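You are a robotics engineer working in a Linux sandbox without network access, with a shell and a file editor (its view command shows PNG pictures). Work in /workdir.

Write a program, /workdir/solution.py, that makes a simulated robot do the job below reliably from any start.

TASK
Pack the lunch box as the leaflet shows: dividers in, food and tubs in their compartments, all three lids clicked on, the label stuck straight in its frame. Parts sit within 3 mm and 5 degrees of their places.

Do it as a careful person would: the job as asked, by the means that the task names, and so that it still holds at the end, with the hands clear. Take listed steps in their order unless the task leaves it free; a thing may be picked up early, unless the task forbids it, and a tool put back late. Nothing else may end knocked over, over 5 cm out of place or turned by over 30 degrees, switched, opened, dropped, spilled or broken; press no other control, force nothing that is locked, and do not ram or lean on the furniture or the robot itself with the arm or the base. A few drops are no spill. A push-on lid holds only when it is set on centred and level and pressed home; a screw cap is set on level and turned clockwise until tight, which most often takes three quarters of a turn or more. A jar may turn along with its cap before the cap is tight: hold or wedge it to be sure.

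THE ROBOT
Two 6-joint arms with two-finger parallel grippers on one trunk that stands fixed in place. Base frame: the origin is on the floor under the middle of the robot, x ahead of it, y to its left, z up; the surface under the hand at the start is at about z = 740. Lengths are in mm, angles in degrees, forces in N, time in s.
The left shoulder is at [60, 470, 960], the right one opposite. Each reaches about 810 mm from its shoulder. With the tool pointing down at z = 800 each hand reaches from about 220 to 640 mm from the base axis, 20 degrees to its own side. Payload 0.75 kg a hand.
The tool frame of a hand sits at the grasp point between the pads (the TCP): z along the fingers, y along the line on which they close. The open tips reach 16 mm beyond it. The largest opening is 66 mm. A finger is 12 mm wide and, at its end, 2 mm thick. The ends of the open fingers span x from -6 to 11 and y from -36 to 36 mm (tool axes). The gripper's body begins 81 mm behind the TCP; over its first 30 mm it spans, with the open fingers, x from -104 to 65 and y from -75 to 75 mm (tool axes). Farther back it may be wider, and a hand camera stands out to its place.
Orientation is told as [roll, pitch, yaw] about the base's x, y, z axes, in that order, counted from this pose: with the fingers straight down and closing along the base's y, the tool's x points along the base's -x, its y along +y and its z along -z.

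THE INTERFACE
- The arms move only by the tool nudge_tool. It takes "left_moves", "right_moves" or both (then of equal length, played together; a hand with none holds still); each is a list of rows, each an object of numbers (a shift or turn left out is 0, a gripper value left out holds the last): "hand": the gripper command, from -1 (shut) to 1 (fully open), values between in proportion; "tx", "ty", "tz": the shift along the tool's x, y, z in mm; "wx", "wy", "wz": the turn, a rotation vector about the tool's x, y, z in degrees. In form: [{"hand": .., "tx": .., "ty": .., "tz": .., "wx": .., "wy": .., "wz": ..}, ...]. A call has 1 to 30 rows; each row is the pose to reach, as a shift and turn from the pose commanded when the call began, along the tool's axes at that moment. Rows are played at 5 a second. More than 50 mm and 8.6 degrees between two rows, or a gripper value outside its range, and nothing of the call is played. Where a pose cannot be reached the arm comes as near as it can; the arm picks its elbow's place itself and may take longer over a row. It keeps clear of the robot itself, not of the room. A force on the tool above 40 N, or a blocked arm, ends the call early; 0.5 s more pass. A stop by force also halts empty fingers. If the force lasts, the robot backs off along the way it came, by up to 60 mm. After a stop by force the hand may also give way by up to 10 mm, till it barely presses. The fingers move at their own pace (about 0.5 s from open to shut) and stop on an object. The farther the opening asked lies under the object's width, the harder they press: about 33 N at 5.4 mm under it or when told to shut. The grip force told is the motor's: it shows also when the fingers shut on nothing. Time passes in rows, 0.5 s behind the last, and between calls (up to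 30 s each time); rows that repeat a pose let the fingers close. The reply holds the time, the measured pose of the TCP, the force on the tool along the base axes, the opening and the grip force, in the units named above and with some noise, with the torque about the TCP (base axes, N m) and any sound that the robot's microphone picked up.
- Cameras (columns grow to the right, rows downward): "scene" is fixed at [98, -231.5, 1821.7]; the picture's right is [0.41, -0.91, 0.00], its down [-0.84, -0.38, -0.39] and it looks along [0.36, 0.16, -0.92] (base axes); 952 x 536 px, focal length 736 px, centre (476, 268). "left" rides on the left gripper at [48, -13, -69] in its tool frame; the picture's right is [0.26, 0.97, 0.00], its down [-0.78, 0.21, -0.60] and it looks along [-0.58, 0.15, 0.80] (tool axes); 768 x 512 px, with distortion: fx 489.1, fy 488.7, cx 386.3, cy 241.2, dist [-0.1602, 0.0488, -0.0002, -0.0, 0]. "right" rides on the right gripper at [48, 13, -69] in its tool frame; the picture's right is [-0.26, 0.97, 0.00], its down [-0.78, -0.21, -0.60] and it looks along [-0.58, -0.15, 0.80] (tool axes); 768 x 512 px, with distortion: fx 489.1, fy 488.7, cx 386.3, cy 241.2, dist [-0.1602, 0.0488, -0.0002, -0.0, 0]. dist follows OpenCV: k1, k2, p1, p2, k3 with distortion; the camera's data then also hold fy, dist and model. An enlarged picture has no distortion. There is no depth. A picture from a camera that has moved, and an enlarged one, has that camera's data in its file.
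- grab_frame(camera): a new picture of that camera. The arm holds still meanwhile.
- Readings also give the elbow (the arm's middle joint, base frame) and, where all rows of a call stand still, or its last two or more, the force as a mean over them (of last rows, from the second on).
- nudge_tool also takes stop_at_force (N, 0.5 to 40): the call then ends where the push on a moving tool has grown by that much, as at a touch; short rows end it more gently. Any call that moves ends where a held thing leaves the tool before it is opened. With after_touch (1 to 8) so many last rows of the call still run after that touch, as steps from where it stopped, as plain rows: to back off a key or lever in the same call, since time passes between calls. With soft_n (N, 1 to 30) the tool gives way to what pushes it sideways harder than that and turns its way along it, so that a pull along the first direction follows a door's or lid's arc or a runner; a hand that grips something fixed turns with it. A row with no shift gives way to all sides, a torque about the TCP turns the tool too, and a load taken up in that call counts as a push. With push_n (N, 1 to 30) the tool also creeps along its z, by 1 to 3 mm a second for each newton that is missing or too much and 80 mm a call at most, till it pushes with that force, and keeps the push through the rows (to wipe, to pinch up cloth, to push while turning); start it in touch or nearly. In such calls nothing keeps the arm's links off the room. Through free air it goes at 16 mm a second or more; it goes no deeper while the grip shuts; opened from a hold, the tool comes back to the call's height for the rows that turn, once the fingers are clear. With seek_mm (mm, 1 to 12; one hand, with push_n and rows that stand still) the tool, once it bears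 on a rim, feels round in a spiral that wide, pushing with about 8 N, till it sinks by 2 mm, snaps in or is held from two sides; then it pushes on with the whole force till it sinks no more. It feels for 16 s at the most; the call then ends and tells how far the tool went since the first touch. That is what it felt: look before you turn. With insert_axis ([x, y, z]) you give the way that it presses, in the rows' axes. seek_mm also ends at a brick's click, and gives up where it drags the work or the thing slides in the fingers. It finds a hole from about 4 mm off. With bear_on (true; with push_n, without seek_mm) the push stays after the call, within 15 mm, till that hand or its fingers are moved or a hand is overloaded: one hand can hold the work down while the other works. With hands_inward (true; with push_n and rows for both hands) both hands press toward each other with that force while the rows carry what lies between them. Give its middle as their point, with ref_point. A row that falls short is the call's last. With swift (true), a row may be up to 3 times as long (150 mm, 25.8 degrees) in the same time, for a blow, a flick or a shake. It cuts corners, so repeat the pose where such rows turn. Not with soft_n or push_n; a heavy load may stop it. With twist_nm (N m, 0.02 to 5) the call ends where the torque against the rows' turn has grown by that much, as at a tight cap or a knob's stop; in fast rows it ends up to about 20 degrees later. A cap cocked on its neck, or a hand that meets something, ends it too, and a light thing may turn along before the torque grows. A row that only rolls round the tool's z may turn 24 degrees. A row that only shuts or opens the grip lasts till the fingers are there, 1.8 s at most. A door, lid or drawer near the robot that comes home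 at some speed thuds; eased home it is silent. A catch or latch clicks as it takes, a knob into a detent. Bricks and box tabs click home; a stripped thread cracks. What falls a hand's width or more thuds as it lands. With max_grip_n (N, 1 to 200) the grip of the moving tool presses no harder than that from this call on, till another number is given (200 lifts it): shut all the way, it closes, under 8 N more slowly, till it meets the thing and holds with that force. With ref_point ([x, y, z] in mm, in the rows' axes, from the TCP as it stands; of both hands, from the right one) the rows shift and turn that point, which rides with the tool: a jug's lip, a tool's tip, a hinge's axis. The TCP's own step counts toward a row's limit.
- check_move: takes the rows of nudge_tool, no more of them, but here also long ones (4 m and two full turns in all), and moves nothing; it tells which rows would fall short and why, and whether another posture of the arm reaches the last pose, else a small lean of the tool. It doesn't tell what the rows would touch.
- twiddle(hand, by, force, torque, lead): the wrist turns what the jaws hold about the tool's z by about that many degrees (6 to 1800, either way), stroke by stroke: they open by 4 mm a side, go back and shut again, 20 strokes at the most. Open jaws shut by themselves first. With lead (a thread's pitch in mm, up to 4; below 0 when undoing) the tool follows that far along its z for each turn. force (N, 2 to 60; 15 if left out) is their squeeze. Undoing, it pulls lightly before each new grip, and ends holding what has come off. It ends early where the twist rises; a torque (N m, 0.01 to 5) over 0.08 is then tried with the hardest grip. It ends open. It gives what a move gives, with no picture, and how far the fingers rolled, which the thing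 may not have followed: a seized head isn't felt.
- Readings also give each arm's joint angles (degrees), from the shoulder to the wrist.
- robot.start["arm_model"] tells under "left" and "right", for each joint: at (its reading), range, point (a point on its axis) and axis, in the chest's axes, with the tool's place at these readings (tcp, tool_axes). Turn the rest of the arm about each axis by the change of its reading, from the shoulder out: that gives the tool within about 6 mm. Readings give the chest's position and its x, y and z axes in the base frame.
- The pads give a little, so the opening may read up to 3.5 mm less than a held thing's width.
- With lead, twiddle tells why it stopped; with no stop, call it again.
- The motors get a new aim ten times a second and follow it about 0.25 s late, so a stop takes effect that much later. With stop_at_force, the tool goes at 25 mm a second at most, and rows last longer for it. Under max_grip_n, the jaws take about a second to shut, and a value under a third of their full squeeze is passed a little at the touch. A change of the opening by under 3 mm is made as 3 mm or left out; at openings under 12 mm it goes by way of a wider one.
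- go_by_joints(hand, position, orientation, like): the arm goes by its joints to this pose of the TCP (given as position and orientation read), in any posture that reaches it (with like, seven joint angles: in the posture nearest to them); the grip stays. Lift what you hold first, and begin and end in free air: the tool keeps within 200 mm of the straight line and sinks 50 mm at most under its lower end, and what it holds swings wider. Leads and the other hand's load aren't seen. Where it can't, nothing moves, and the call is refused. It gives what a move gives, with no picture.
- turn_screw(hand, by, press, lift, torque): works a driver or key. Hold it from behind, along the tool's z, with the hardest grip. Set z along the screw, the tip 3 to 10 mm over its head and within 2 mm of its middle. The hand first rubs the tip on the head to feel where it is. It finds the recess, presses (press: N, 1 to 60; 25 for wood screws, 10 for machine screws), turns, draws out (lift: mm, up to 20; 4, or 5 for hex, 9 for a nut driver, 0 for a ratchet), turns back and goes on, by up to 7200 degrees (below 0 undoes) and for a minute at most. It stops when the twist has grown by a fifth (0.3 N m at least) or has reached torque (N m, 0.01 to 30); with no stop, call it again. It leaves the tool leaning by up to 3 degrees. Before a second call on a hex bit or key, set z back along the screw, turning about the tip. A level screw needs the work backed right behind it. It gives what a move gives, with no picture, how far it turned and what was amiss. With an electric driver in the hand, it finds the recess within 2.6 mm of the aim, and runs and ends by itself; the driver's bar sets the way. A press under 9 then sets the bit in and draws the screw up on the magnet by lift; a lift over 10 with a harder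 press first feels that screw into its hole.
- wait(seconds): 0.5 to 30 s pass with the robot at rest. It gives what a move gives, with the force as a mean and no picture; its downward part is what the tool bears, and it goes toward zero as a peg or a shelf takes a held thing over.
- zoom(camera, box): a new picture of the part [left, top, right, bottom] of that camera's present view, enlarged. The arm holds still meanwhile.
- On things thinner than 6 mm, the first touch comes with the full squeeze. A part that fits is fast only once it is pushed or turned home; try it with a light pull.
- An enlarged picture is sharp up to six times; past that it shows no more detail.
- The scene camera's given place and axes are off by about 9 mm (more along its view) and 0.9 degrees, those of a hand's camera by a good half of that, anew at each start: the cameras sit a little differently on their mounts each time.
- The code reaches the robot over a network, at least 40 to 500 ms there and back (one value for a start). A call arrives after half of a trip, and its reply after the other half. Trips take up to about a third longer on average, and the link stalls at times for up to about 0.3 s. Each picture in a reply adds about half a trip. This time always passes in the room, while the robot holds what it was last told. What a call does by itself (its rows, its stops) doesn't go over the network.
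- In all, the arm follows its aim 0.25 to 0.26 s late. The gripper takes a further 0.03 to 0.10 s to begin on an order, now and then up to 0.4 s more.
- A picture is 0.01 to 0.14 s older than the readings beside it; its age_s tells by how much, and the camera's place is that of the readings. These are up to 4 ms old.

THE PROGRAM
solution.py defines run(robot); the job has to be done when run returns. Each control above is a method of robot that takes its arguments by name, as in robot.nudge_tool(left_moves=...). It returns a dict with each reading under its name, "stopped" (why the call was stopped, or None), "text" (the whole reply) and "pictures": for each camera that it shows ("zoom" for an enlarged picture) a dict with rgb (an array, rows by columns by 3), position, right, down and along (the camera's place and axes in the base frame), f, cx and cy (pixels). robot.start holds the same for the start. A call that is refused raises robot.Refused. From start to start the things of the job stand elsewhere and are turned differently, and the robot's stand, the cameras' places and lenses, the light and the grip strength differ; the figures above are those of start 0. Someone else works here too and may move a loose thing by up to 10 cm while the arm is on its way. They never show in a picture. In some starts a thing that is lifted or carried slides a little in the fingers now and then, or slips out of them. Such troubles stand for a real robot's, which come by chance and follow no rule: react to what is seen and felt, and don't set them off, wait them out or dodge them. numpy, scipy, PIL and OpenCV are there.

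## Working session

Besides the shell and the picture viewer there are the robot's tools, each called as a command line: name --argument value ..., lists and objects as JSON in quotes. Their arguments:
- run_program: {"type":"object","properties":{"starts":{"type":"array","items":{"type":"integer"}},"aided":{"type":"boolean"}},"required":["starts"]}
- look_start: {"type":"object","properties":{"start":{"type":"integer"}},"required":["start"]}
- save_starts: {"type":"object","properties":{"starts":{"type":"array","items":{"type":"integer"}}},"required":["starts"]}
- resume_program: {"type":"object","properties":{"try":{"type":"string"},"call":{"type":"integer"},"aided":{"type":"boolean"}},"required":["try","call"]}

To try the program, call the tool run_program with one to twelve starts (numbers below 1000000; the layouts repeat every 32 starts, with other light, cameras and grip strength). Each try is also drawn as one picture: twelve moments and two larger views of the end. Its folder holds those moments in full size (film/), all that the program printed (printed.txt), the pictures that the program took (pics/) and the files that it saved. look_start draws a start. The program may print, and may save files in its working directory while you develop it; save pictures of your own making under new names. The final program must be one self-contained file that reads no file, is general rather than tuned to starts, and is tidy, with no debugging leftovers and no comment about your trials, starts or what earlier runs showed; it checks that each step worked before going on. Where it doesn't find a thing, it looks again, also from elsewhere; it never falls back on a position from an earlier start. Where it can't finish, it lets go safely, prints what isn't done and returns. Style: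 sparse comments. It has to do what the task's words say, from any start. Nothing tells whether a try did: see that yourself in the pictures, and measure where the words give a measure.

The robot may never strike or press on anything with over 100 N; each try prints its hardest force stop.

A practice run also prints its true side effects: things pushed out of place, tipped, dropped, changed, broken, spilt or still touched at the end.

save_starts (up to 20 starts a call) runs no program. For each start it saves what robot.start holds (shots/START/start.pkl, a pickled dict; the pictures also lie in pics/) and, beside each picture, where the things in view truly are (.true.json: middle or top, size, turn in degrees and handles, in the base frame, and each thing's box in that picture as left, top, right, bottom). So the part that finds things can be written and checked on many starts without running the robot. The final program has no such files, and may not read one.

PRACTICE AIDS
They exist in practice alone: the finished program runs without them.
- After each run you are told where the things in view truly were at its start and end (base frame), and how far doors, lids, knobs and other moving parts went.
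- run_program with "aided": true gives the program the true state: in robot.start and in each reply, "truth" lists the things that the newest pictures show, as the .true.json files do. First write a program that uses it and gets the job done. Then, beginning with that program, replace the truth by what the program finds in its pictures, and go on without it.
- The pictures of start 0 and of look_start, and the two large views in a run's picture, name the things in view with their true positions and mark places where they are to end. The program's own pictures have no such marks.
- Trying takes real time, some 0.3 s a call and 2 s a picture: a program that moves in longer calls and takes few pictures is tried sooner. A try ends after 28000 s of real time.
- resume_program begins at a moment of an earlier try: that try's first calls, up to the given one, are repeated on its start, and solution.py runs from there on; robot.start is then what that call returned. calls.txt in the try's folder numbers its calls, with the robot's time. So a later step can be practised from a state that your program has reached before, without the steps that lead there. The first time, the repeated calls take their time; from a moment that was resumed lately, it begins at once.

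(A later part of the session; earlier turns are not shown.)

```bash
cd /workdir && cat src/40_things.py
```

```text
# ---------------------------------------------------------------- things

FLOOR = 4.0
TRAY = np.array([144.0, 84.5, 12.0])
HANDLES = (-78, 78)
LYING = np.array([6.0, 6.0, 0.01, 0.01, 0.01, 8.0])


def block(xs, ys, zs):
    return np.array(list(itertools.product(xs, ys, zs)), float)


def turned(*rings):
    return np.vstack([circle(radius, z, 48)[0] for radius, z in rings])


def lump(a, b, height, power, upright):
    """A superellipsoid."""
    ring = circle(1, 0, 48)[0]
    ring = ring / (np.abs(ring) ** power).sum(1, keepdims=True) ** (1 / power) * [a, b, 0]
    return np.vstack([ring * (1 - abs(t) ** upright) ** (1 / upright) + UP * (1 + t) * height / 2
                      for t in np.sin(np.linspace(-1.45, 1.45, 13))])


def silhouette(hull, eye, step):
    """The outline of a convex body, seen from a place."""
    middle = hull.mean(0)
    rays = unit(hull - eye)
    sight = unit(rays.mean(0))
    side = unit(np.cross(sight, [0.3, 0.9, 0.1]))
    flat = rays @ np.array([side, np.cross(sight, side)]).T * (norm(middle - eye) / np.maximum(rays @ sight, 0.1))[:, None]
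    order = cv2.convexHull(np.float32(flat), returnPoints=False).ravel()
    order = np.r_[order, order[0]]
    way = np.r_[0, np.cumsum(np.linalg.norm(np.diff(flat[order], axis=0), axis=1))]
    marks = np.arange(step / 2, way[-1], step)
    points = np.column_stack([np.interp(marks, way, hull[order, k]) for k in range(3)])
    along = unit(np.diff(hull[order], axis=0))[np.searchsorted(way, marks) - 1]
    outward = unit(np.cross(along, points - eye))
    outward *= np.sign(((points - middle) * outward).sum(1))[:, None]
    return np.stack([points, outward, np.cross(unit(points - eye), outward)])


class Kind:
    """A convex shape that stands on its origin and is gripped across its y.

    colour: red against the table's brightness, green over red and blue over red, then how far each of these and its
    mottling may stray. channels: the mix of colours in which it is brighter than its ground, by at least contrast.
    marks: edges to use in place of its silhouette. rough: how far its true outline strays, in mm. sharp: the share of
    its outline that has to lie on edges. hold: the height of the grip. width: the opening that the fingers read on it.
    """

    def __init__(self, name, hull, colour=None, channels=(0, 0, -1), contrast=0.2, marks=None, rough=1.0,
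                 sharp=None, round=False, squeeze=200.0, hold=14.0, width=2.0):
        self.name, self.hull, self.colour, self.channels, self.contrast = name, hull, colour, channels, contrast
        self.marks, self.rough, self.round, self.squeeze, self.hold = marks, rough, round, squeeze, hold
        self.half, self.height = np.ptp(hull[:, :2], axis=0) / 2, hull[:, 2].max()
        self.corner = 0.0 if len(hull) == 8 else self.half[1] * (1.0 if round else 0.6)
        self.level = self.height / 2 if marks is None else marks[0, 0, 2]
        self.boxed, self.width, self.sharp = self, width, sharp or 0.3 + 0.3 / rough ** 2

    def outline(self, pose, eye):
        """In the thing's own axes."""
        if self.marks is not None:
            return self.marks
        return silhouette(self.hull, pose.inv()(eye), 1.0 + self.half[0] / 60)

    def image(self, rgb, brightness):
        return rgb @ np.float32(self.channels) / np.float32(brightness * self.contrast)

    def traced(self, view, pose):
        """The pose nearby at which the outline lies on the picture's edges, or None."""
        pose, fitting, visible = fit_pose(self, pose, [view], reach=2.5)
        dbg("      traced", self.name, pose.p, "%.1f fit %.2f vis %.2f like %.2f" % (pose.yaw, fitting, visible, self.likeness(view, pose)), truth_of("", pose.p))
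        needed = 0.8 if self is BIG_LID and pose.p[2] < TABLE + 10 else self.sharp
        return pose if fitting > needed and visible > 0.2 else None

    def likeness(self, view, pose):
        """How well the colour at a pose suits this kind, from 0 to 1."""
        ring = circle(1, 0, 16)[0] * np.r_[self.half, 0]
        points = pose(np.vstack([ring * part for part in (0.5, 0.6, 0.7)]) + UP * 0.85 * self.height)
        uv = view.project(points[view.shows(points)])
        if self.colour is None or len(uv) < 8:
            return float(self.colour is None)
        colours = np.array([view.sample(view.rgb[..., k], uv) for k in range(3)]) + 3
        r, g, b = np.median(colours, 1)
        mottle = np.divide(*np.percentile(colours.sum(0), (85, 15)))
        miss = np.log(np.array([r / view.brightness, g / r, b / r, mottle]) / (*self.colour[0], 1)) / self.colour[1]
        return float(np.exp(-0.5 * miss @ miss))


class Divider(Kind):
    """Known by its bright top face and its ends."""

    def __init__(self, name, length):
        a = length / 2
        super().__init__(name, block((-a, a), (-1.5, 1.5), (0, 40)), ((0.75, 0.36, 0.23), (0.6, 0.35, 0.6, 9)), (1, -1, 0),
                         0.1, rectangle(a, 1.5, 40, 0.7, 2.5), hold=28)

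    def outline(self, pose, eye):
        sides = silhouette(self.hull, pose.inv()(eye), 1.5)
        return joined([self.marks, sides[:, (np.abs(sides[0, :, 0]) > self.half[0] - 0.01) & (sides[0, :, 2] > 5)]])

    def slid(self, view, pose, reach):
        """Its long edges fit anywhere along it. Returns the shift at which its ends fit too, how well, and the gain."""
        fits = [fit_pose(self, pose * Pose([x, 0, 0]), [view], [2, 1.5, 0.01, 0.01, 0.01, 0.7], 2.5)
                for x in sorted(range(-reach, reach + 1, 4), key=abs)]
        best, fitting, _ = max(fits, key=lambda fit: fit[1] - 0.002 * norm(fit[0].p - pose.p))
        return Pose([pose.inv()(best.p)[0], 0, 0]), fitting, fitting - fits[0][1]

    def traced(self, view, pose):
        pose = super().traced(view, pose)
        return pose and super().traced(view, pose * self.slid(view, pose, 24)[0])


class Crumbed(Kind):
    """Known by how vivid it is, which its shadow doesn't change."""

    def image(self, rgb, brightness):
        return vividness(rgb, 2, brightness) / 0.25

    def foot(self, view, pose):
        """Where a round one's foot points if it has tumbled, else None. The foot alone is free of crumbs."""
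        middle, scale = pose(UP * self.height / 2), view.pixels_per_mm(pose.p)
        body = np.float32(cv2.erode(np.uint8(self.image(view.rgb, view.brightness) > 1.6) * ~view.hidden, np.ones((5, 5))))

        def blurred(image, mm):
            return cv2.GaussianBlur(image * body, (0, 0), mm * scale) / (cv2.GaussianBlur(body, (0, 0), mm * scale) + 1e-3)

        level = np.log(view.rgb[..., :2].sum(2) + 20)
        grain = blurred(np.abs(blurred(level, 0.25) - blurred(level, 0.6)), 1.2)
        ways = unit(np.array([heading(137.5 * k) * np.sqrt(1 - z * z) + UP * z for k, z in enumerate(np.linspace(-1, 1, 1500))]))
        facing = ways @ unit(view.pose.p - middle)
        uv = view.project(middle + self.half[0] * ways)
        shown = (facing > 0.1) & (view.sample(body, uv, 0) > 0.99)
        if shown.sum() < 150:
            return None
        grain = view.sample(grain, uv[shown])
        smooth = np.clip(2 - 5 * grain / np.percentile(grain, 90), -1, 1) * facing[shown] ** 0.5
        scores = (ways @ ways[shown].T > 0.55) @ smooth / shown.sum()
        dbg("      foot", ways[scores.argmax()], "%.3f" % scores.max(), shown.sum())
        return ways[scores.argmax()] if scores.max() > 0.008 else None


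class Glazed(Kind):
    """Known from above by its upper half, since the lower one mirrors the ground."""

    def outline(self, pose, eye):
        eye = pose.inv()(eye)
        return silhouette(self.hull[self.hull[:, 2] > 0.51 * self.height * (unit(eye)[2] > 0.82)], eye, 1.5)


class ClearLid(Kind):
    """Its edges are bright or dark by what they mirror, so only their direction counts."""

    def outline(self, pose, eye):
        return joined([self.marks, silhouette(self.hull * 0.965, pose.inv()(eye), 1.5)])

    def traced(self, view, pose):
        down, across = np.gradient(cv2.GaussianBlur(self.image(view.rgb, view.brightness), (0, 0), 1.5))
        lines = np.dstack([down ** 2 - across ** 2, -2 * down * across]) / (down ** 2 + across ** 2 + 0.015)[..., None]
        lines = cv2.GaussianBlur(lines, (0, 0), 1.2) * ~view.hidden[..., None]
        points, _, along = placed(pose, self.outline(pose, view.pose.p))
        u, v = unit(view.project(points + along) - view.project(points)).T
        steps = np.arange(-12, 12.1, 0.75)
        shifts = block(steps, steps, range(-3, 4))
        met = cv2.remap(lines, np.float32(view.project(points + shifts[:, None])), None, cv2.INTER_LINEAR)
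        scores = (met * np.column_stack([u * u - v * v, 2 * u * v])).sum(2).mean(1)
        shift = shifts[scores.argmax()]
        dbg("      traced", shift, "%.2f of %.2f" % (scores.max(), view.shows(points + shift).mean()))
        return pose.shifted(shift * [1, 1, 0]) if scores.max() > 0.48 * max(0.4, view.shows(points + shift).mean()) else None


class Lidded(Kind):
    """A clear lid over the box, known by being cooler in colour than all round it."""

    def __init__(self, name, hull, hold):
        super().__init__(name, hull, rough=1.3, round=True, squeeze=12.0, hold=hold, width=55.2)
        self.level = self.height - 5.5

    def outline(self, pose, eye):
        return silhouette(self.hull[self.hull[:, 2] >= self.height - 11] * [0.96, 0.96, 1], pose.inv()(eye), 1.5)

    def image(self, rgb, brightness):
        return -vividness(rgb, 2, brightness) / 0.05


class Band(Kind):
    """The label's red band, without its lettering."""

    def image(self, rgb, brightness):
        return cv2.morphologyEx(vividness(rgb, 1, brightness), cv2.MORPH_CLOSE, np.ones((9, 9))).clip(0.15) / 0.25


def vividness(rgb, channel, brightness):
    return (rgb[..., 0] - rgb[..., channel]) / (rgb[..., 0] + rgb[..., channel] + np.float32(0.1 * brightness))


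LONG = Divider("long divider", 239)
SHORT = Divider("short divider", 170)
CROQUETTE = Crumbed("croquette", lump(34, 26.2, 28.5, 2.5, 2.8) + [0.6, -1.1, 0], ((1.25, 0.56, 0.2), (0.4, 0.25, 0.6, 2)),
                    rough=3, squeeze=4.0, width=43.2)
RIB = Glazed("rib", lump(31.1, 19.4, 29, 4.7, 3.9) + [0.2, 0.2, 0], ((0.52, 0.5, 0.46), (0.5, 0.4, 0.5, 3)),
             rough=2, squeeze=4.0, width=36.0)
BITE = Crumbed("chicken bite", lump(17.9, 17.9, 27, 2, 2.7), ((0.9, 0.48, 0.22), (0.4, 0.25, 0.6, 2)),
               rough=3, round=True, squeeze=4.0, width=31.8)
ROLL = Kind("rice roll", turned((18.5, 0), (18.5, 22)), ((1.5, 1, 1), (0.3, 0.1, 0.12, 1.5)), (0, 0, 1),
            marks=circle(17.7, 22, 80), round=True, squeeze=4.0, hold=15, width=32.5)
RADISH = Kind("radish tub", turned((22, 0), (25, 30)), ((1.48, 1.01, 0.84), (0.3, 0.1, 0.22, 0.5)), (0, 1, -1), 0.08,
              circle(24.8, 30, 100), sharp=0.5, round=True, squeeze=8.0, hold=22, width=47.5)
SAUCE = Kind("sauce tub", RADISH.hull, ((0.64, 0.36, 0.28), (0.5, 0.35, 0.5, 1)), (1, -0.5, -0.5), 0.1,
             RADISH.marks, round=True, squeeze=8.0, hold=22, width=47.5)
TUB_LID = ClearLid("tub lid", turned((29, 0), (29, 11)), ((1.03, 1, 1), (0.25, 0.06, 0.08, 0.2)), (0.33, 0.34, 0.33), 0.03,
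                   circle(25.7, 10.5, 100), rough=1.3, round=True, squeeze=12.0, hold=7, width=55.2)
TUB_LID.boxed = Lidded("tub lid", TUB_LID.hull, TUB_LID.hold)
CAPPED_TUB = Lidded("closed tub", turned((22, 0), (29, 24), (29, 35)), 31)
BIG_LID = Kind("big lid", block((-127, 127), (-92.5, 92.5), (0, 12)), None, (0, 0.3, 0.7), 0.12, frame_marks(32.3, 42.3, 12),
               hold=22.5, width=13.1)
LABEL = Kind("label", block((-25, 25), (-35, 35), (0, 0.2)), ((1.65, 1, 1), (0.35, 0.12, 0.15, 9)), (1, 0, 0),
             marks=rectangle(25, 35, 0, 1.5, 1.5), sharp=0.8)
BAND = Band("band", block((-25, 25), (-8.55, 8.55), (0, 0.2)), marks=rectangle(25, 8.55, 0, 1, 1))
CLOSED_BOX = Kind("box", block((-127, 127), (-92.5, 92.5), (0, 53.5)), None, BIG_LID.channels, BIG_LID.contrast,
                  frame_marks(32.3, 42.3, 53.5))
LUNCH_BOX = Kind("box", block((-123, 123), (-88.5, 88.5), (0, 50)), None, (0.33, 0.34, 0.33), 0.12, RIM_LINE)


class Thing:
    """Its place is in the box's axes; so is its seat, once it lies in the box."""

    def __init__(self, kind, x=0.0, y=0.0, z=FLOOR, yaw=0.0):
        self.kind, self.place = kind, standing(x, y, z, yaw)
        self.box = self.seat = self.last = self.foot = None
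        self.tries = self.placings = self.dips = self.falls = self.limit = 0

    @property
    def pose(self):
        return self.box.pose * self.seat if self.box else self.seat

    @property
    def slotted(self):
        return bool(self.box) and isinstance(self.kind, Divider)

    @property
    def look(self):
        return self.kind.boxed if self.box else self.kind

    def put(self, pose, box=None):
        self.box, self.seat = box, box.pose.inv() * pose if box else pose

    def lose(self, where=None):
        self.last = self.pose if where is None else Pose(where, (self.pose or self.last).R)
        self.put(None)

    def shown(self, view):
        """The share of its outline that a view shows."""
        return view.shows(self.pose(self.look.outline(self.pose, view.pose.p)[0])).mean()

    def miss(self):
        """How far it lies from its place, in mm and in degrees."""
        if not self.box:
            return np.inf, np.inf
        shift, turn = norm((self.seat.p - self.place.p)[:2]), abs(wrap(self.seat.yaw - self.place.yaw, 180))
        if self.foot is not None:
            return shift, 90
        return (0, 0) if self.slotted and shift < 2.8 and turn < 1 else (shift, turn * (not self.kind.round))


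def search(view, kind, centre, half, floor, yaw=0.0, turn=90.0, expected=False):
    """Likely poses of a thing that stands within a rectangle of the table, each with a score of at most 1.

    Where the thing is expected, its colour counts for less and nearness to the middle for a little.
    """
    step, found, eye = 1.5, [], view.pose.p
    half = np.broadcast_to(half, 2)
    counts = np.ceil(half / 90).astype(int)
    tile = half / counts
    reach = int(norm(kind.half) / step) + 16
    yaws = [0] if kind.round else yaw + np.linspace(-turn, turn, 2 * int(turn * kind.half.max() / kind.rough / 130) + 3)
    image = kind.image(view.rgb, view.brightness)
    # Squaring a direction makes it the same as its opposite.
    power = 2 if isinstance(kind, ClearLid) else 1
    for index in itertools.product(*map(range, counts)):
        middle = np.r_[centre[:2] - half + (2 * np.array(index) + 1) * tile, floor + kind.level]
        top, seen, grid = view.flat(image, middle[:2], tile + reach * step, middle[2], step)
        seen = np.float32(cv2.erode(seen.view(np.uint8), np.ones((3, 3))))
        if not seen.any():
            continue
        blur = max(0.8, 0.6 * kind.rough)
        slope = np.dstack(np.gradient(cv2.GaussianBlur(top, (0, 0), blur))) @ np.complex64([1, 1j])
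        slope = (slope / (np.abs(slope) + 0.2 / blur)) ** power * seen
        best, best_yaw = np.zeros(top.shape), np.zeros(top.shape)
        for angle in yaws:
            pose = standing(*middle[:2], floor, angle)
            outline = placed(pose, kind.outline(pose, eye))
            # At this coarse step a thin bright line looks wider than it is.
            outline[0] += 0.6 * outline[1]
            points, beside, ahead = (eye + (p - eye) * (middle[2] - eye[2]) / (p[:, 2:] - eye[2])
                                     for p in (outline[0], outline[0] + outline[1], outline[0] + outline[2]))
            outward = np.cross(unit(ahead - points), UP)
            inward = (outward @ [1, 1j, 0] * np.sign(((points - beside) * outward).sum(1))) ** power
            ends = np.abs(outline[1] @ pose.R[:, 0]) > 0.5
            weight = (1 + ends * len(ends) / max(1, ends.sum()) * isinstance(kind, Divider))
            kernel = np.zeros((3, 2 * reach + 1, 2 * reach + 1), np.float32)
            cells = tuple(np.clip(np.round((points - middle)[:, :2] / step).astype(int) + reach, 0, 2 * reach).T)
            for layer, values in zip(kernel, (inward.real, inward.imag, 1)):
                np.add.at(layer, cells, values * weight / weight.sum())
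            score = cv2.filter2D(slope.real.copy(), -1, kernel[0]) + cv2.filter2D(slope.imag.copy(), -1, kernel[1])
            score /= np.sqrt(np.maximum(cv2.filter2D(seen, -1, kernel[2]), 0.2))
            best_yaw[score > best] = angle
            best = np.maximum(best, score)
        best -= 0.05 * expected * (((grid - middle)[..., :2] / tile) ** 2).sum(-1)
        peaks = (best == cv2.dilate(best, np.ones((7, 7)))) & (best > 0.15)
        for i, j in np.argwhere(peaks[reach:-reach, reach:-reach]) + reach:
            pose = standing(*grid[i, j, :2], floor, best_yaw[i, j])
            found.append((best[i, j] * max(0.35 * expected, kind.likeness(view, pose)) ** 0.5, pose))
    return sorted(found, key=lambda entry: -entry[0])


def fit_pose(kind, pose, views, sigma=LYING, reach=5.0, pivot=None):
    """Lays a thing's outline on the pictures; sigma is in the axes of the pivot, or else the thing's own.

    Returns the pose, the share of the outline in sight that lies on an edge, and the share in sight.
    """
    pivot = pivot or pose
    rest = pivot.inv() * pose

    def moved(x):
        return pivot * Pose(x[:3], rot(x[3:6])) * rest

    def grown(outline, x):
        return placed(moved(x), np.stack([outline[0] + x[6] * outline[1], outline[1], outline[2]]))

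    scale = max(view.pixels_per_mm(pose.p) for view in views)
    images = [cv2.GaussianBlur(kind.image(view.rgb, view.brightness), (0, 0), max(0.5, 0.2 * kind.rough * scale))
              for view in views]
    sigma = np.r_[sigma[:3], np.multiply(sigma[3:], 0.001 if kind.round else 1), 0.1 * kind.rough]
    x, least = np.zeros(7), 0.3 / max(1.0, 0.25 * kind.rough * scale)
    for mm in (reach, max(reach / 2, kind.rough), kind.rough, kind.rough):
        outlines = [kind.outline(moved(x), view.pose.p) for view in views]
        parts = [(view, image, least, lambda y, outline=outline: grown(outline, y))
                 for view, image, outline in zip(views, images, outlines)]
        x, _, hits, in_sight = fit_edges(parts, sigma, [max(2.0, round(mm * scale))], x, max(0.6, 0.6 * (kind.rough - 1) * scale))
    dbg('      fit', kind.name, x, hits, in_sight) if globals().get('VERBOSE') else 0
    return moved(x), hits / max(in_sight, 10), in_sight / sum(outline.shape[1] for outline in outlines)
```

```bash
cd /workdir && sed -n 1,260p src/70_job.py
```

```text
# ---------------------------------------------------------------- pick and place

SKIRT = 8.5
SMALL = (CROQUETTE, RIB, BITE, ROLL, RADISH, SAUCE, TUB_LID, CAPPED_TUB)
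SLIDING = np.array([3.0, 0.7, 2.0, 0.5, 3.0, 2.0])


def holds(arm, kind):
    return arm.gap == 0 and arm.width > max(0.5, kind.width - 8)


class Packer(Cell):
    def lookout(self, arm, tool, thing, gap):
        """A pose close above a grasp from which the hand's camera sees the thing."""
        points, solids = hand_points(gap), self.solids()
        for height in range(80 if thing.kind is BIG_LID else int(thing.kind.height - thing.kind.hold) + 22, 130, 6):
            for pose in (tool * Pose([14, 0, height / tool.R[2, 2]]), tool * Pose([0, 0, height / tool.R[2, 2]])):
                if clearance([pose], points, solids)[0] > 11 and arm.joints(pose, None, 2, 2) is not None:
                    return pose
        return tool.up(CARRY - TABLE)

    def spot(self, arm, thing):
        """Corrects a loose thing's pose by the hand's camera; for a thing in the box, the arm's."""
        kind, before = thing.kind, thing.pose
        if thing.box and kind is not BIG_LID:
            self.trimmed_glance(arm)
            return
        view = self.glance(arm)
        if isinstance(kind, Divider):
            pose, fitting, visible = fit_pose(kind, thing.pose, [view], LYING * [0, 1, 1, 1, 1, 0.3] + 0.01, 6.0)
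            seen = fitting > 0.6 and visible > 0.06
            thing.put(pose, thing.box)
        elif kind is TUB_LID:
            seen = kind.traced(view, before)
            thing.put(seen or before)
        else:
            seen = self.resight(view, thing, 9, 0)
        if not seen:
            thing.put(before)
            # A small thing that the scene camera has twice put in the same place is there.
            if kind is BIG_LID or not (thing.last and norm(thing.last.p - before.p) < 3):
                thing.lose()
                raise Mishap("the %s isn't where it was" % kind.name)
        dbg("   spot", before.to(thing.pose)[[0, 1, 5]])

    def hide_others(self, view, thing):
        for solid in walls(self.box.pose, *BOX, 3):
            if (view.pose.p - solid.pose.p) @ unit((solid.pose.p - self.box.pose.p) * [1, 1, 0]) > 0:
                view.hide(solid.corners(), 2)
        for other in self.things:
            if other.box and other is not thing and other.seat.p[2] + other.kind.height > thing.seat.p[2] + 10:
                view.hide(other.pose(other.kind.hull), 1.2 * view.pixels_per_mm(other.pose.p))

    def take(self, thing, plan):
        """Returns the thing's pose in tool axes."""
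        arm, kind = plan.arm, thing.kind
        wide = max(plan.gap, 36 * (kind in (LONG, SHORT)))
        self.travel(arm, self.lookout(arm, thing.pose * plan.taking, thing, wide), gap=wide)
        self.spot(arm, thing)
        if wide > plan.gap:
            arm.set_gap(plan.gap)
        tool = thing.pose * plan.taking
        height = max(kind.height - kind.hold + 12, min(arm.pose.p[2] - tool.p[2], 45))
        above = tool * Pose([0, 0, height / tool.R[2, 2]])
        above = above if arm.joints(above, arm.q, 2, 2) is not None else tool.up(height)
        arm.go(above, speed=70)
        if plan.gap - grip_width(kind) < 12:
            arm.settle(above, 1.0, PAD, 2.5, 1.5)
        self.lower(arm, tool, 14 if thing.box else 45, 4.5 if kind in SMALL or thing.box else 7.5)
        # Rounded food that is gripped too high is squeezed out of the fingers.
        aim, tall = tool.up(-0.8 * (kind.rough > 1.5)), kind.height > 35
        arm.rest(aim, 1.0 if thing.box else 2.2 if tall else 1.5, PAD, 2.5 if tall else 1.5, 1.2, 3)
        width = arm.set_gap(0, kind.squeeze, slack=False)
        dbg("   grip", tool.to(arm.pose), "width %.1f force %.1f" % (width, arm.reply[arm.side + "_finger_force"]))
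        if abs(width - kind.width) > 4.5 or width < 0.8 or arm.pose(PAD)[2] - aim(PAD)[2] > 4.5:
            arm.set_gap(plan.gap)
            raise Mishap("the fingers missed the %s" % kind.name)
        held, ideal = arm.pose.inv() * thing.pose, plan.hanging.inv()
        ideal.p[[0, 2]] += (held(plan.taking(PAD)) - ideal(plan.taking(PAD)))[[0, 2]]
        roll = np.degrees(np.arcsin(plan.taking.R[1, 2]))
        if kind in (LONG, SHORT) and abs(roll) > 12:
            # Leaning fingers swing a divider's foot out and the rack with it, so that is drawn back.
            arm.go(arm.pose.shifted(thing.pose.R[:, 1] * (np.sign(roll) * 9 - roll)), speed=30, free=False)
        return ideal

    def lower(self, arm, goal, step, lag=4.5, speed=45):
        """Goes down in steps, so that whatever is in the way is only touched lightly."""
        way = arm.pose.p - goal.p
        way = way if norm(way[:2]) > 3.5 else UP * way[2]
        count = max(1, int(np.ceil((way[2] - 2) / step)))
        for left in range(count - 1, -1, -1):
            stage = goal.shifted(way * left / count)
            done = arm.go(stage, speed=speed)
            dbg("      lower", stage.to(arm.pose), arm.force)
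            if not done or arm.pose.p[2] - stage.p[2] > lag:
                # This lag says nothing about where the command lies.
                arm.command = arm.sent if done else arm.command
                raise Mishap("the %s hand met something on its way down" % arm.side)

    def withdraw(self, arm):
        """Draws the open fingers back along their own length."""
        back = arm.pose * Pose([0, 0, -26])
        if arm.pose.p[2] < CARRY + 10 and arm.pose.R[2, 2] > -0.995 and arm.joints(back, arm.q, 2, 2) is not None:
            arm.go(back, speed=50)

    def in_hand(self, arm, thing, held, views):
        if thing.kind in (LONG, SHORT):
            held = self.pivoted(arm, thing.kind, held, views[1])
            shift, fitting, gain = thing.kind.slid(views[0], arm.pose * held, 16)
            dbg("   slid %.1f fit %.2f gain %.2f" % (shift.p[0], fitting, gain))
            return held * shift if fitting > 0.9 and gain > 0.035 and norm(shift.p) > 3 else held
        sigma = SLIDING / thing.kind.rough ** np.array([0, 1, 0.5, 1, 1, 2])
        pose, fitting, visible = fit_pose(thing.kind.boxed, arm.pose * held, views, sigma, 7.0, arm.pose * Pose(PAD))
        dbg("   in hand", held.to(arm.pose.inv() * pose), "fit %.2f vis %.2f" % (fitting, visible), pose.p, "%.1f %.1f" % (pose.yaw, pose.tilt), truth_of("", pose.p))
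        return arm.pose.inv() * pose if fitting > 0.35 and visible > 0.15 else held

    def pivoted(self, arm, kind, held, view):
        """Seen nearly edge-on, a divider shows no more than how far it has turned between the pads."""
        def turned_by(angle):
            return Pose(PAD, ry(angle)) * Pose(-PAD) * held

        def angle_of(pose):
            return held.to(arm.pose.inv() * pose)[4]

        fits = [fit_pose(kind, arm.pose * turned_by(angle), [view], [1.5, 0.5, 1.5, 0.3, 8, 0.15], 3.0, arm.pose * Pose(PAD))
                for angle in (0, -7, 7, -14, 14, -20, 20)]
        pose, fitting, visible = max(fits, key=lambda fit: fit[1] * fit[2] - 0.0003 * abs(angle_of(fit[0])))
        angle = angle_of(pose)
        dbg("   pivoted %.1f fit %.2f vis %.2f" % (angle, fitting, visible), truth_of("", pose.p), Pose().to((arm.pose * turned_by(angle)).inv() * pose))
        return turned_by(angle) if fitting > 0.5 and visible > 0.04 and abs(angle) > 2.5 else held

    def tool_for(self, kind, goal, held, plan):
        """The tool's pose that brings the held thing to its goal; round and soft things aren't set level anew."""
        tool = goal * held.inv()
        if kind.round or kind.rough > 1:
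            R = (goal * plan.hanging).R
            R = R if kind.round else rz(goal.yaw - Pose(R=R @ held.R).yaw) @ R
            middle = UP * kind.height / 2
            # Let go from leaning fingers, a thing slides a little down the lower one.
            tool = Pose(goal(middle) - R @ held(middle) - 2.4 * R[2, 1] * R[:, 1] * [1, 1, 0], R)
        return tool

    def carry(self, thing, plan, held, seat):
        """Brings a gripped thing above its seat in the box or, with no seat, its spot on the table. Returns goal and held."""
        arm, kind = plan.arm, thing.kind
        goal = self.box.pose * seat if seat else plan.end
        tool = self.tool_for(kind, goal, held, plan)
        change = arm.pose.to(tool)
        if seat and norm(change[:3]) < 15 and norm(change[3:]) < 14 and kind not in (LONG, SHORT, TUB_LID, BIG_LID):
            arm.go(arm.pose.up(3), tool.up(3), speed=20)
            return goal, held
        # Long things hang far down once they turn in the fingers.
        level, look = (CARRY + 30, CARRY + 22) if kind in (LONG, SHORT, BIG_LID) else (CARRY + 10, CARRY)
        while look > CARRY and arm.joints(tool.up(look - goal.p[2]), None, 6, 2) is None:
            look -= 2
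        above = tool.up(look - goal.p[2] if seat else 25)
        self.travel(arm, above, thing, held, level=level)
        if not holds(arm, kind):
            raise Mishap("the %s slipped out" % kind.name)
        if not seat:
            return goal, held
        views = [self.box_view()]
        # Under the big lid the rim shows too poorly for more than a check.
        if not self.resight_box(views[0], 12, 4, 0.55 if kind is BIG_LID else 0.78):
            self.track_box()
        if norm((self.box.pose * seat).p - goal.p) > 12:
            raise Mishap("the box has moved")
        if norm(arm.pose.p - above.p) > 40:
            self.travel(arm, above, thing, held, level=level)
            views = [self.box_view()]
        if kind is BIG_LID:
            views.append(self.glance(arm))
        elif kind in (LONG, SHORT):
            views.append(self.trimmed_glance(arm, (arm.pose * held)(kind.hull)))
        else:
            views = [self.trimmed_glance(arm, (arm.pose * held)(kind.hull))]
            for other in self.things:
                if other.box and kind.marks is None:
                    views[0].hide(other.pose(other.kind.hull))
        return self.box.pose * seat, self.in_hand(arm, thing, held, views)

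    def set_down(self, thing, plan, goal, held, boxed):
        arm, kind = plan.arm, thing.kind
        tool = self.tool_for(kind, goal, held, plan)
        middle = held(UP * kind.height / 2)
        if kind is BIG_LID and boxed:
            self.hook_on(arm, goal, held)
            arm.set_gap(24)
            return thing.put(goal, self.box)
        if kind in (LONG, SHORT):
            seat = self.box.pose.inv() * goal
            self.slot_in(arm, thing, seat, held)
            goal = self.box.pose * seat
            arm.relax()
        elif boxed and kind is TUB_LID:
            arm.go(tool.up(9), speed=50)
            arm.settle(tool.up(9), 0.5, middle, 1.2, 1.0)
        elif boxed and arm.pose.p[2] > tool.p[2] + 15:
            entry = tool.up(TABLE + BOX[2] + 3 - goal.p[2])
            arm.go(entry, speed=50)
            arm.settle(entry, 1.2, middle, 2.0, 1.2)
        if kind not in (LONG, SHORT):
            self.lower(arm, tool.up(1.5), 16 if boxed else 30)
            arm.rest(tool.up(1.5), 0.7 if boxed else 2.5, middle, 1.2, 1.2, 6)
        dbg("   release", tool.to(arm.pose), arm.force)
        if not holds(arm, kind):
            raise Mishap("the %s slipped out" % kind.name)
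        gap = self.room_to_open(arm, thing, goal.p[2] if kind is not TUB_LID else TABLE)
        if arm.set_gap(gap, slack=False) < gap - 1.5:
            # Fingers that are wedged between the walls would drag the box along.
            arm.set_gap(arm.width)
        self.withdraw(arm)
        thing.put(goal, self.box if boxed else None)

    def slot_in(self, arm, thing, seat, held):
        """Dips one end of a divider between its guides, sets it against that wall, and then lets the other end in."""
        half, home = thing.kind.half[0], FLOOR - BOX[2]

        def tool(end, shift, first, second):
            slope = np.degrees(np.arcsin((second - first) / (2 * half)))
            return self.box.pose * seat * Pose([end * shift, 0, (first + second) / 2 - home], ry(end * slope)) * held.inv()

        def spare(end):
            q = arm.joints(tool(end, 5, -10, 9), arm.q, 0.5, 0.0)
            return -np.inf if q is None else min(np.abs(q - arm.limits.T).min(), abs(q[4]))

        def centre(which, first, second):
            arm.settle(tool(end, 0.3, first, second), 1.4, held([which * half, 0, 0]), 2.5, 0.7, 1)
            dbg("      centre", end, tool(end, 0.3, first, second).to(arm.pose), arm.force)

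        def push(shift, first, second):
            """Returns whether the box gave way. It turns as it does, so the aim follows it."""
            nonlocal held
            tip, before = np.array([end * half, 0, 8]), self.box.pose * seat
            arm.go(tool(end, shift, first, second), speed=20, free=False)
            dbg("      slot", end, tool(end, shift, first, second).to(arm.pose), arm.force)
            seen = self.resight_box(self.box_view(), 12, 4)
            held = held * Pose([tip[0] - ((self.box.pose * seat).inv() * arm.pose * held)(tip)[0], 0, 0])
            dbg("      drag", seen, (before.inv() * self.box.pose * seat)(tip) - tip, "%.2f" % (before.inv() * self.box.pose * seat).yaw)
            return not seen or end * ((before.inv() * self.box.pose * seat)(tip) - tip)[0] > 0.9

        # Each try drags the box a little, so the ends take turns where the arm allows.
        end = max((1, -1), key=spare)
        end, thing.dips = -end if thing.dips % 2 and spare(-end) > 8 else end, thing.dips + 1
        arm.go(tool(end, -5, 7, 26), speed=50)
        arm.settle(tool(end, -5, 7, 26), 1.2, held([end * half, 0, 0]), 2.0, 0.5, 6)
        arm.go(tool(end, -5, -3, 16), speed=20, free=False)
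        if not any(push(shift, -8, 10) for shift in (3.5, 3, 3, 3, 3)):
            raise Mishap("the %s doesn't meet the wall" % thing.kind.name)
        centre(end, -8, 10)
        push(2, -12, -3.5)
        arm.go(tool(end, 0.8, -12, -3.5), tool(end, 0.5, -12, -8.5), speed=15, free=False)
        centre(-end, -12, -8.5)
        seated = tool(end, 0, home, home)
        try:
            self.lower(arm, tool(end, 0.3, -16, -16), 15, 5.5, 20)
            self.lower(arm, seated, 8, 6)
        except Mishap:
```

```bash
cd /workdir && sed -n 261,500p src/70_job.py
```

```text
            # Caught at one end, it turns and wedges, and would lift the box unless it is set level first.
            held = self.pivoted(arm, thing.kind, held, self.glance(arm))
            arm.go(tool(end, 0, -6, -6), speed=15, free=False)
            raise
        arm.go(seated.up(max(-5, arm.pose.p[2] - seated.p[2] - 6)), speed=20, free=False)

    def hook_on(self, arm, goal, held):
        """Hangs one corner of the big lid over the box, draws it against the walls and then lets the rest down."""
        far = -np.sign(held.inv().p[0])
        side = -np.sign(goal.inv()(arm.shoulder)[1])
        outward = np.array([far, side, 0.0])
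        corner = outward * BOX + UP * SKIRT

        def tool(shift, height, lean):
            lid = goal * Pose(corner + shift * outward + height * UP, rot(lean * np.array([-5 * side, 3.5 * far, 0])))
            return lid * Pose(-corner) * held.inv()

        arm.go(tool(3, SKIRT + 5, 1), speed=40)
        arm.settle(tool(3, SKIRT + 5, 1), 1.2, held(corner), 1.5, 0.6)
        for stage in (tool(3, 1.5, 1), tool(-2.5, 1.5, 1), tool(-2.5, 0.5, 0.4), tool(-2, -1.5, 0)):
            arm.go(stage, speed=14, free=False)
            dbg("      hook", stage.to(arm.pose), arm.force, truth_of("cream"))

    def room_to_open(self, arm, thing, floor):
        """The opening that leaves the fingers about as far from other things as from the one they let go."""
        solids = self.solids(thing) + [Solid(standing(0, 0, 0), 2000, 2000, floor - 1)]
        for play in (9, 7, 5.5, 4.5, 3.5):
            gap = min(OPENING, arm.width + 2 * play)
            if clearance([arm.pose], hand_points(round(gap)), solids)[0] > play / 2 - 1:
                break
        return gap

    def free_room(self):
        """Points of the table and the tray, and how far each is from anything that isn't a known loose thing."""
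        centre, half = (440, 50), (250, 370)
        view = self.scene(centre, half)
        top, seen, grid = view.flat(view.rgb, centre, half, TABLE, 2.0)
        level = top.mean(2)
        plain = seen & (np.ptp(top, axis=2) < 0.14 * level) & (np.abs(np.log(level / cv2.medianBlur(level, 5))) < 0.05)
        plain &= np.abs(np.log(level / view.brightness)) < 0.35
        for thing in self.things:
            if thing.pose and thing.kind in SMALL:
                plain |= solid_of(thing.kind, thing.pose).distance(grid + 15 * UP) < 22
        plain[:3] = plain[-3:] = plain[:, :3] = plain[:, -3:] = False
        room = 2.0 * cv2.distanceTransform(cv2.medianBlur(plain.view(np.uint8), 3), cv2.DIST_L2, 5)
        return grid, np.minimum(room, solid_of(LUNCH_BOX, self.box.pose).distance(grid + 15 * UP))

    def relay(self, thing, goal, solids, ground, aside):
        """The cost of going by way of a free spot, and the plan to that spot."""
        kind, (grid, room), best = thing.kind, ground, (np.inf, None)
        for solid in solids:
            room = np.minimum(room, solid.distance(grid + 8 * UP))
        reach = np.array([np.linalg.norm((grid - arm.shoulder)[..., :2], axis=-1) for arm in self.arms])
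        distances = [norm((thing.pose.p - arm.shoulder)[:2]) for arm in self.arms]
        # The best spots are in easy reach of both hands; a far thing may first have to be drawn nearer to one.
        wishes = [(np.abs(reach.max(0) - 560), False)] * 6
        if min(distances) > 640 or aside:
            wishes += [(np.abs(reach[np.argmin(distances)] - 580), True)] * 4
        barred = (room < kind.half[1] + 7) | (np.linalg.norm(grid - thing.pose.p, axis=-1) < 100 * aside)
        cramped = 3 * np.maximum(kind.half[0] + 30 - room, 0) + 1e4 * barred
        for unease, roundabout in wishes:
            index = np.unravel_index((unease + cramped).argmin(), room.shape)
            if cramped[index] >= 1e4 or best[0] < 8:
                break
            for yaw in (0,) if kind.round else range(0, 180, 30):
                spot = standing(*grid[index][:2], self.floor_at(grid[index]), yaw)
                if Solid(spot, *kind.half, 10, kind.corner).distance(grid[room < 1] + 5 * UP).min(initial=9) < 6:
                    continue
                second = best_plan(self.arms, kind, spot, goal, solids, self.leaflet)
                rest = second.cost if second else 14 if roundabout and (aside or unease[index] < 40) else np.inf
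                first = rest < best[0] and best_plan(self.arms, kind, thing.pose, spot, solids, self.leaflet)
                if first and first.cost + rest < best[0]:
                    best = (first.cost + rest, first)
            cramped[np.linalg.norm(grid - grid[index], axis=-1) < 30] = 2e4
        return best

    def choose(self, thing, aside, ground, without=None):
        """The plan for a thing's next move, what it costs with what must follow, and whether it ends in the box."""
        kind, goal, solids = thing.kind, self.box.pose * thing.place, self.solids(thing, without)
        plan = not aside and best_plan(self.arms, kind, thing.pose, goal, solids, self.leaflet,
                                       (4, 2.5, 1) if thing.box and kind is not BIG_LID else (7, 4.5),
                                       (lambda arm, q: 10 * self.covering(arm, q)) if kind is BIG_LID else None)
        cost = plan.cost if plan else np.inf
        if kind in SMALL and (not plan or cost > 12 and not thing.box):
            detour, first = self.relay(thing, goal, solids, ground(), aside)
            if detour + 6 < cost:
                return first, detour, False
        return plan, cost, True

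    def in_the_way(self, thing, ground, most):
        """A neighbour, or something between the hands, without which a thing could be moved for less than most."""
        def distance(other):
            return min(norm(other.pose.p - thing.pose.p), 50 + norm(other.pose.p[:2] - [440, 0]) + 100 * bool(other.box))

        others = [other for other in self.things if other is not thing and other.pose and other.kind in SMALL]
        options = [(self.choose(thing, False, ground, other)[1], k, other)
                   for k, other in enumerate(sorted(others, key=distance)[:4])]
        return next((other for cost, _, other in sorted(options) if cost < most and self.choose(other, True, ground)[0]), None)

    def move(self, thing, aside=False):
        """One pick and place toward the thing's place, or to a spot aside. Returns whether it went to its place."""
        kind, ground = thing.kind, functools.lru_cache(self.free_room)
        if self.tumbled(thing):
            plan = not thing.box and rolling_plan(self.arms, kind, thing.pose, thing.foot, self.solids(thing), self.leaflet)
            dbg("ROLL", plan and (plan.cost, plan.arm.side, 180 - plan.taking.tilt, 180 - plan.hanging.tilt))
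            if plan:
                return self.follow(thing, plan, False)
            aside = True
        plan, cost, boxed = self.choose(thing, aside, ground)
        neighbour = (cost > 30 and not aside or not plan and thing.foot is not None) and self.in_the_way(thing, ground, cost - 14)
        if neighbour:
            self.fetch(neighbour, aside=True)
            return False
        if not plan:
            raise Stuck("the %s can't be brought to its place" % kind.name)
        dbg(thing.kind.name, plan.arm.side, "boxed" if boxed else "relay", "cost %.1f lean %.0f" % (plan.cost, 180 - plan.taking.tilt), plan.end.p, plan.arm.joints(thing.pose * plan.taking), plan.arm.joints(plan.end * plan.hanging))
        return self.follow(thing, plan, boxed)

    def follow(self, thing, plan, boxed):
        boxed = self.deliver(thing, plan, self.take(thing, plan), boxed)
        self.park(plan.arm)
        return boxed

    def tumbled(self, thing):
        """Whether a bite that has fallen lies the wrong way up."""
        if thing.falls and thing.kind is BITE:
            view = self.scene(thing.pose.p, 30)
            self.hide_others(view, thing)
            thing.foot = BITE.foot(view, thing.pose)
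            dbg("LOOK", thing.pose.p, truth_of("bite", thing.pose.p), thing.foot)
        return thing.foot is not None

    def deliver(self, thing, plan, held, boxed):
        """Carries a gripped thing to the end of its plan; if it won't go there, back to where it came from."""
        arm, kind, seat = plan.arm, thing.kind, self.box.pose.inv() * plan.end if boxed else None
        origin, back = (thing.pose, thing.box and thing.seat), False
        thing.lose()
        for attempt in range(6):
            try:
                goal, held = self.carry(thing, plan, held, seat)
                self.set_down(thing, plan, goal, held, bool(seat))
                return boxed and not back
            except Mishap as mishap:
                dbg("   mishap", mishap)
                if not holds(arm, kind):
                    thing.falls += 1
                    thing.lose((arm.pose * held).p)
                    if seat and norm((self.box.pose * seat).p - thing.last.p) < 25 and kind not in (LONG, SHORT):
                        thing.put(self.box.pose * seat, self.box)
                    raise
                if (attempt > 2 or isinstance(mishap, OutOfReach)) and kind not in (LONG, SHORT):
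                    (plan.end, seat), back = origin, True
        raise Failed("the %s doesn't go into its place" % kind.name)

    def fetch(self, thing, aside=False):
        """Goes on until a thing has been set down at its place, or aside."""
        spotted = False
        while True:
            checkpoint(self)
            thing.tries += 1
            if thing.tries > 16:
                raise Failed("the %s isn't in its place" % thing.kind.name)
            try:
                if not thing.pose:
                    self.find(thing)
                if not thing.box and not spotted:
                    self.update(thing)
                spotted = False
                if self.move(thing, aside) or aside and not thing.box:
                    return
            except Mishap as mishap:
                dbg("   mishap", mishap)
                spotted = isinstance(mishap, OutOfReach)
                for arm in self.arms:
                    if arm.gap:
                        self.withdraw(arm)
                    self.park(arm)
                if thing.pose and not thing.box and thing.tries % 3 == 0:
                    thing.lose()
                self.inspect()
                if not aside and thing.miss()[0] < 2.3 and thing.miss()[1] < 4:
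                    return

    def inspect(self):
        """Measures where the things in the box lie."""
        view = self.track_box()
        blocked = view.hidden.copy()
        for thing in self.things:
            view.hidden = blocked.copy()
            if thing.slotted:
                self.resight_divider(view, thing)
            elif thing.box:
                self.hide_others(view, thing)
                seen = self.resight(view, thing, 8, 2 if thing.kind.half[0] > 50 else 12)
                dbg("   lies", thing.kind.name, seen, thing.place.to(thing.seat)[[0, 1]], "%.1f" % wrap(thing.seat.yaw - thing.place.yaw, 180), true_seat(thing))
                if not seen and thing.shown(view) > 0.4:
                    thing.lose()
                else:
                    self.tumbled(thing)

    def resight_divider(self, view, thing):
        """The one that went in last may stand with an end beside its guides."""
        newest = thing is [other for other in self.things if other.box][-1]
        for first, second in itertools.product((0, 7.5, -7.5) if newest else (0,), repeat=2):
            guess = standing(0, (first + second) / 2, 0, np.degrees((second - first) / (2 * thing.kind.half[0])))
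            pose, fitting, _ = fit_pose(thing.kind, self.box.pose * thing.place * guess, [view],
                                        [0.01, 0.6, 0.02, 0.02, 0.02, 0.3 if first or second else 0.09], 1.5)
            dbg("   lies", thing.kind.name, "%.2f" % fitting, first, second, (self.box.pose * thing.place).to(pose)[[0, 1]], true_seat(thing))
            if fitting > 0.7:
                return thing.put(pose, self.box)

    def pack(self, things):
        """Moves the things in their order until all lie in their places."""
        while True:
            amiss = [thing for thing in things if max(thing.miss()[0], 0.62 * thing.miss()[1]) > thing.limit]
            for thing in things:
                thing.limit = thing.limit if thing in amiss else max(thing.limit, 2.3)
            if not amiss:
                return
            thing, middle_bite = amiss[0], self.of_kind(BITE)[-1]
            thing.placings += bool(thing.box)
            thing.limit = 1.7 + 0.25 * thing.placings
            try:
                if thing.kind is BITE and thing is not middle_bite and middle_bite.box:
                    self.fetch(middle_bite, aside=True)
                self.fetch(thing)
            except Stuck:
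                if thing.miss()[0] > 10 or thing.miss()[1] > 16:
                    raise
                thing.limit = 10
            self.inspect()
```

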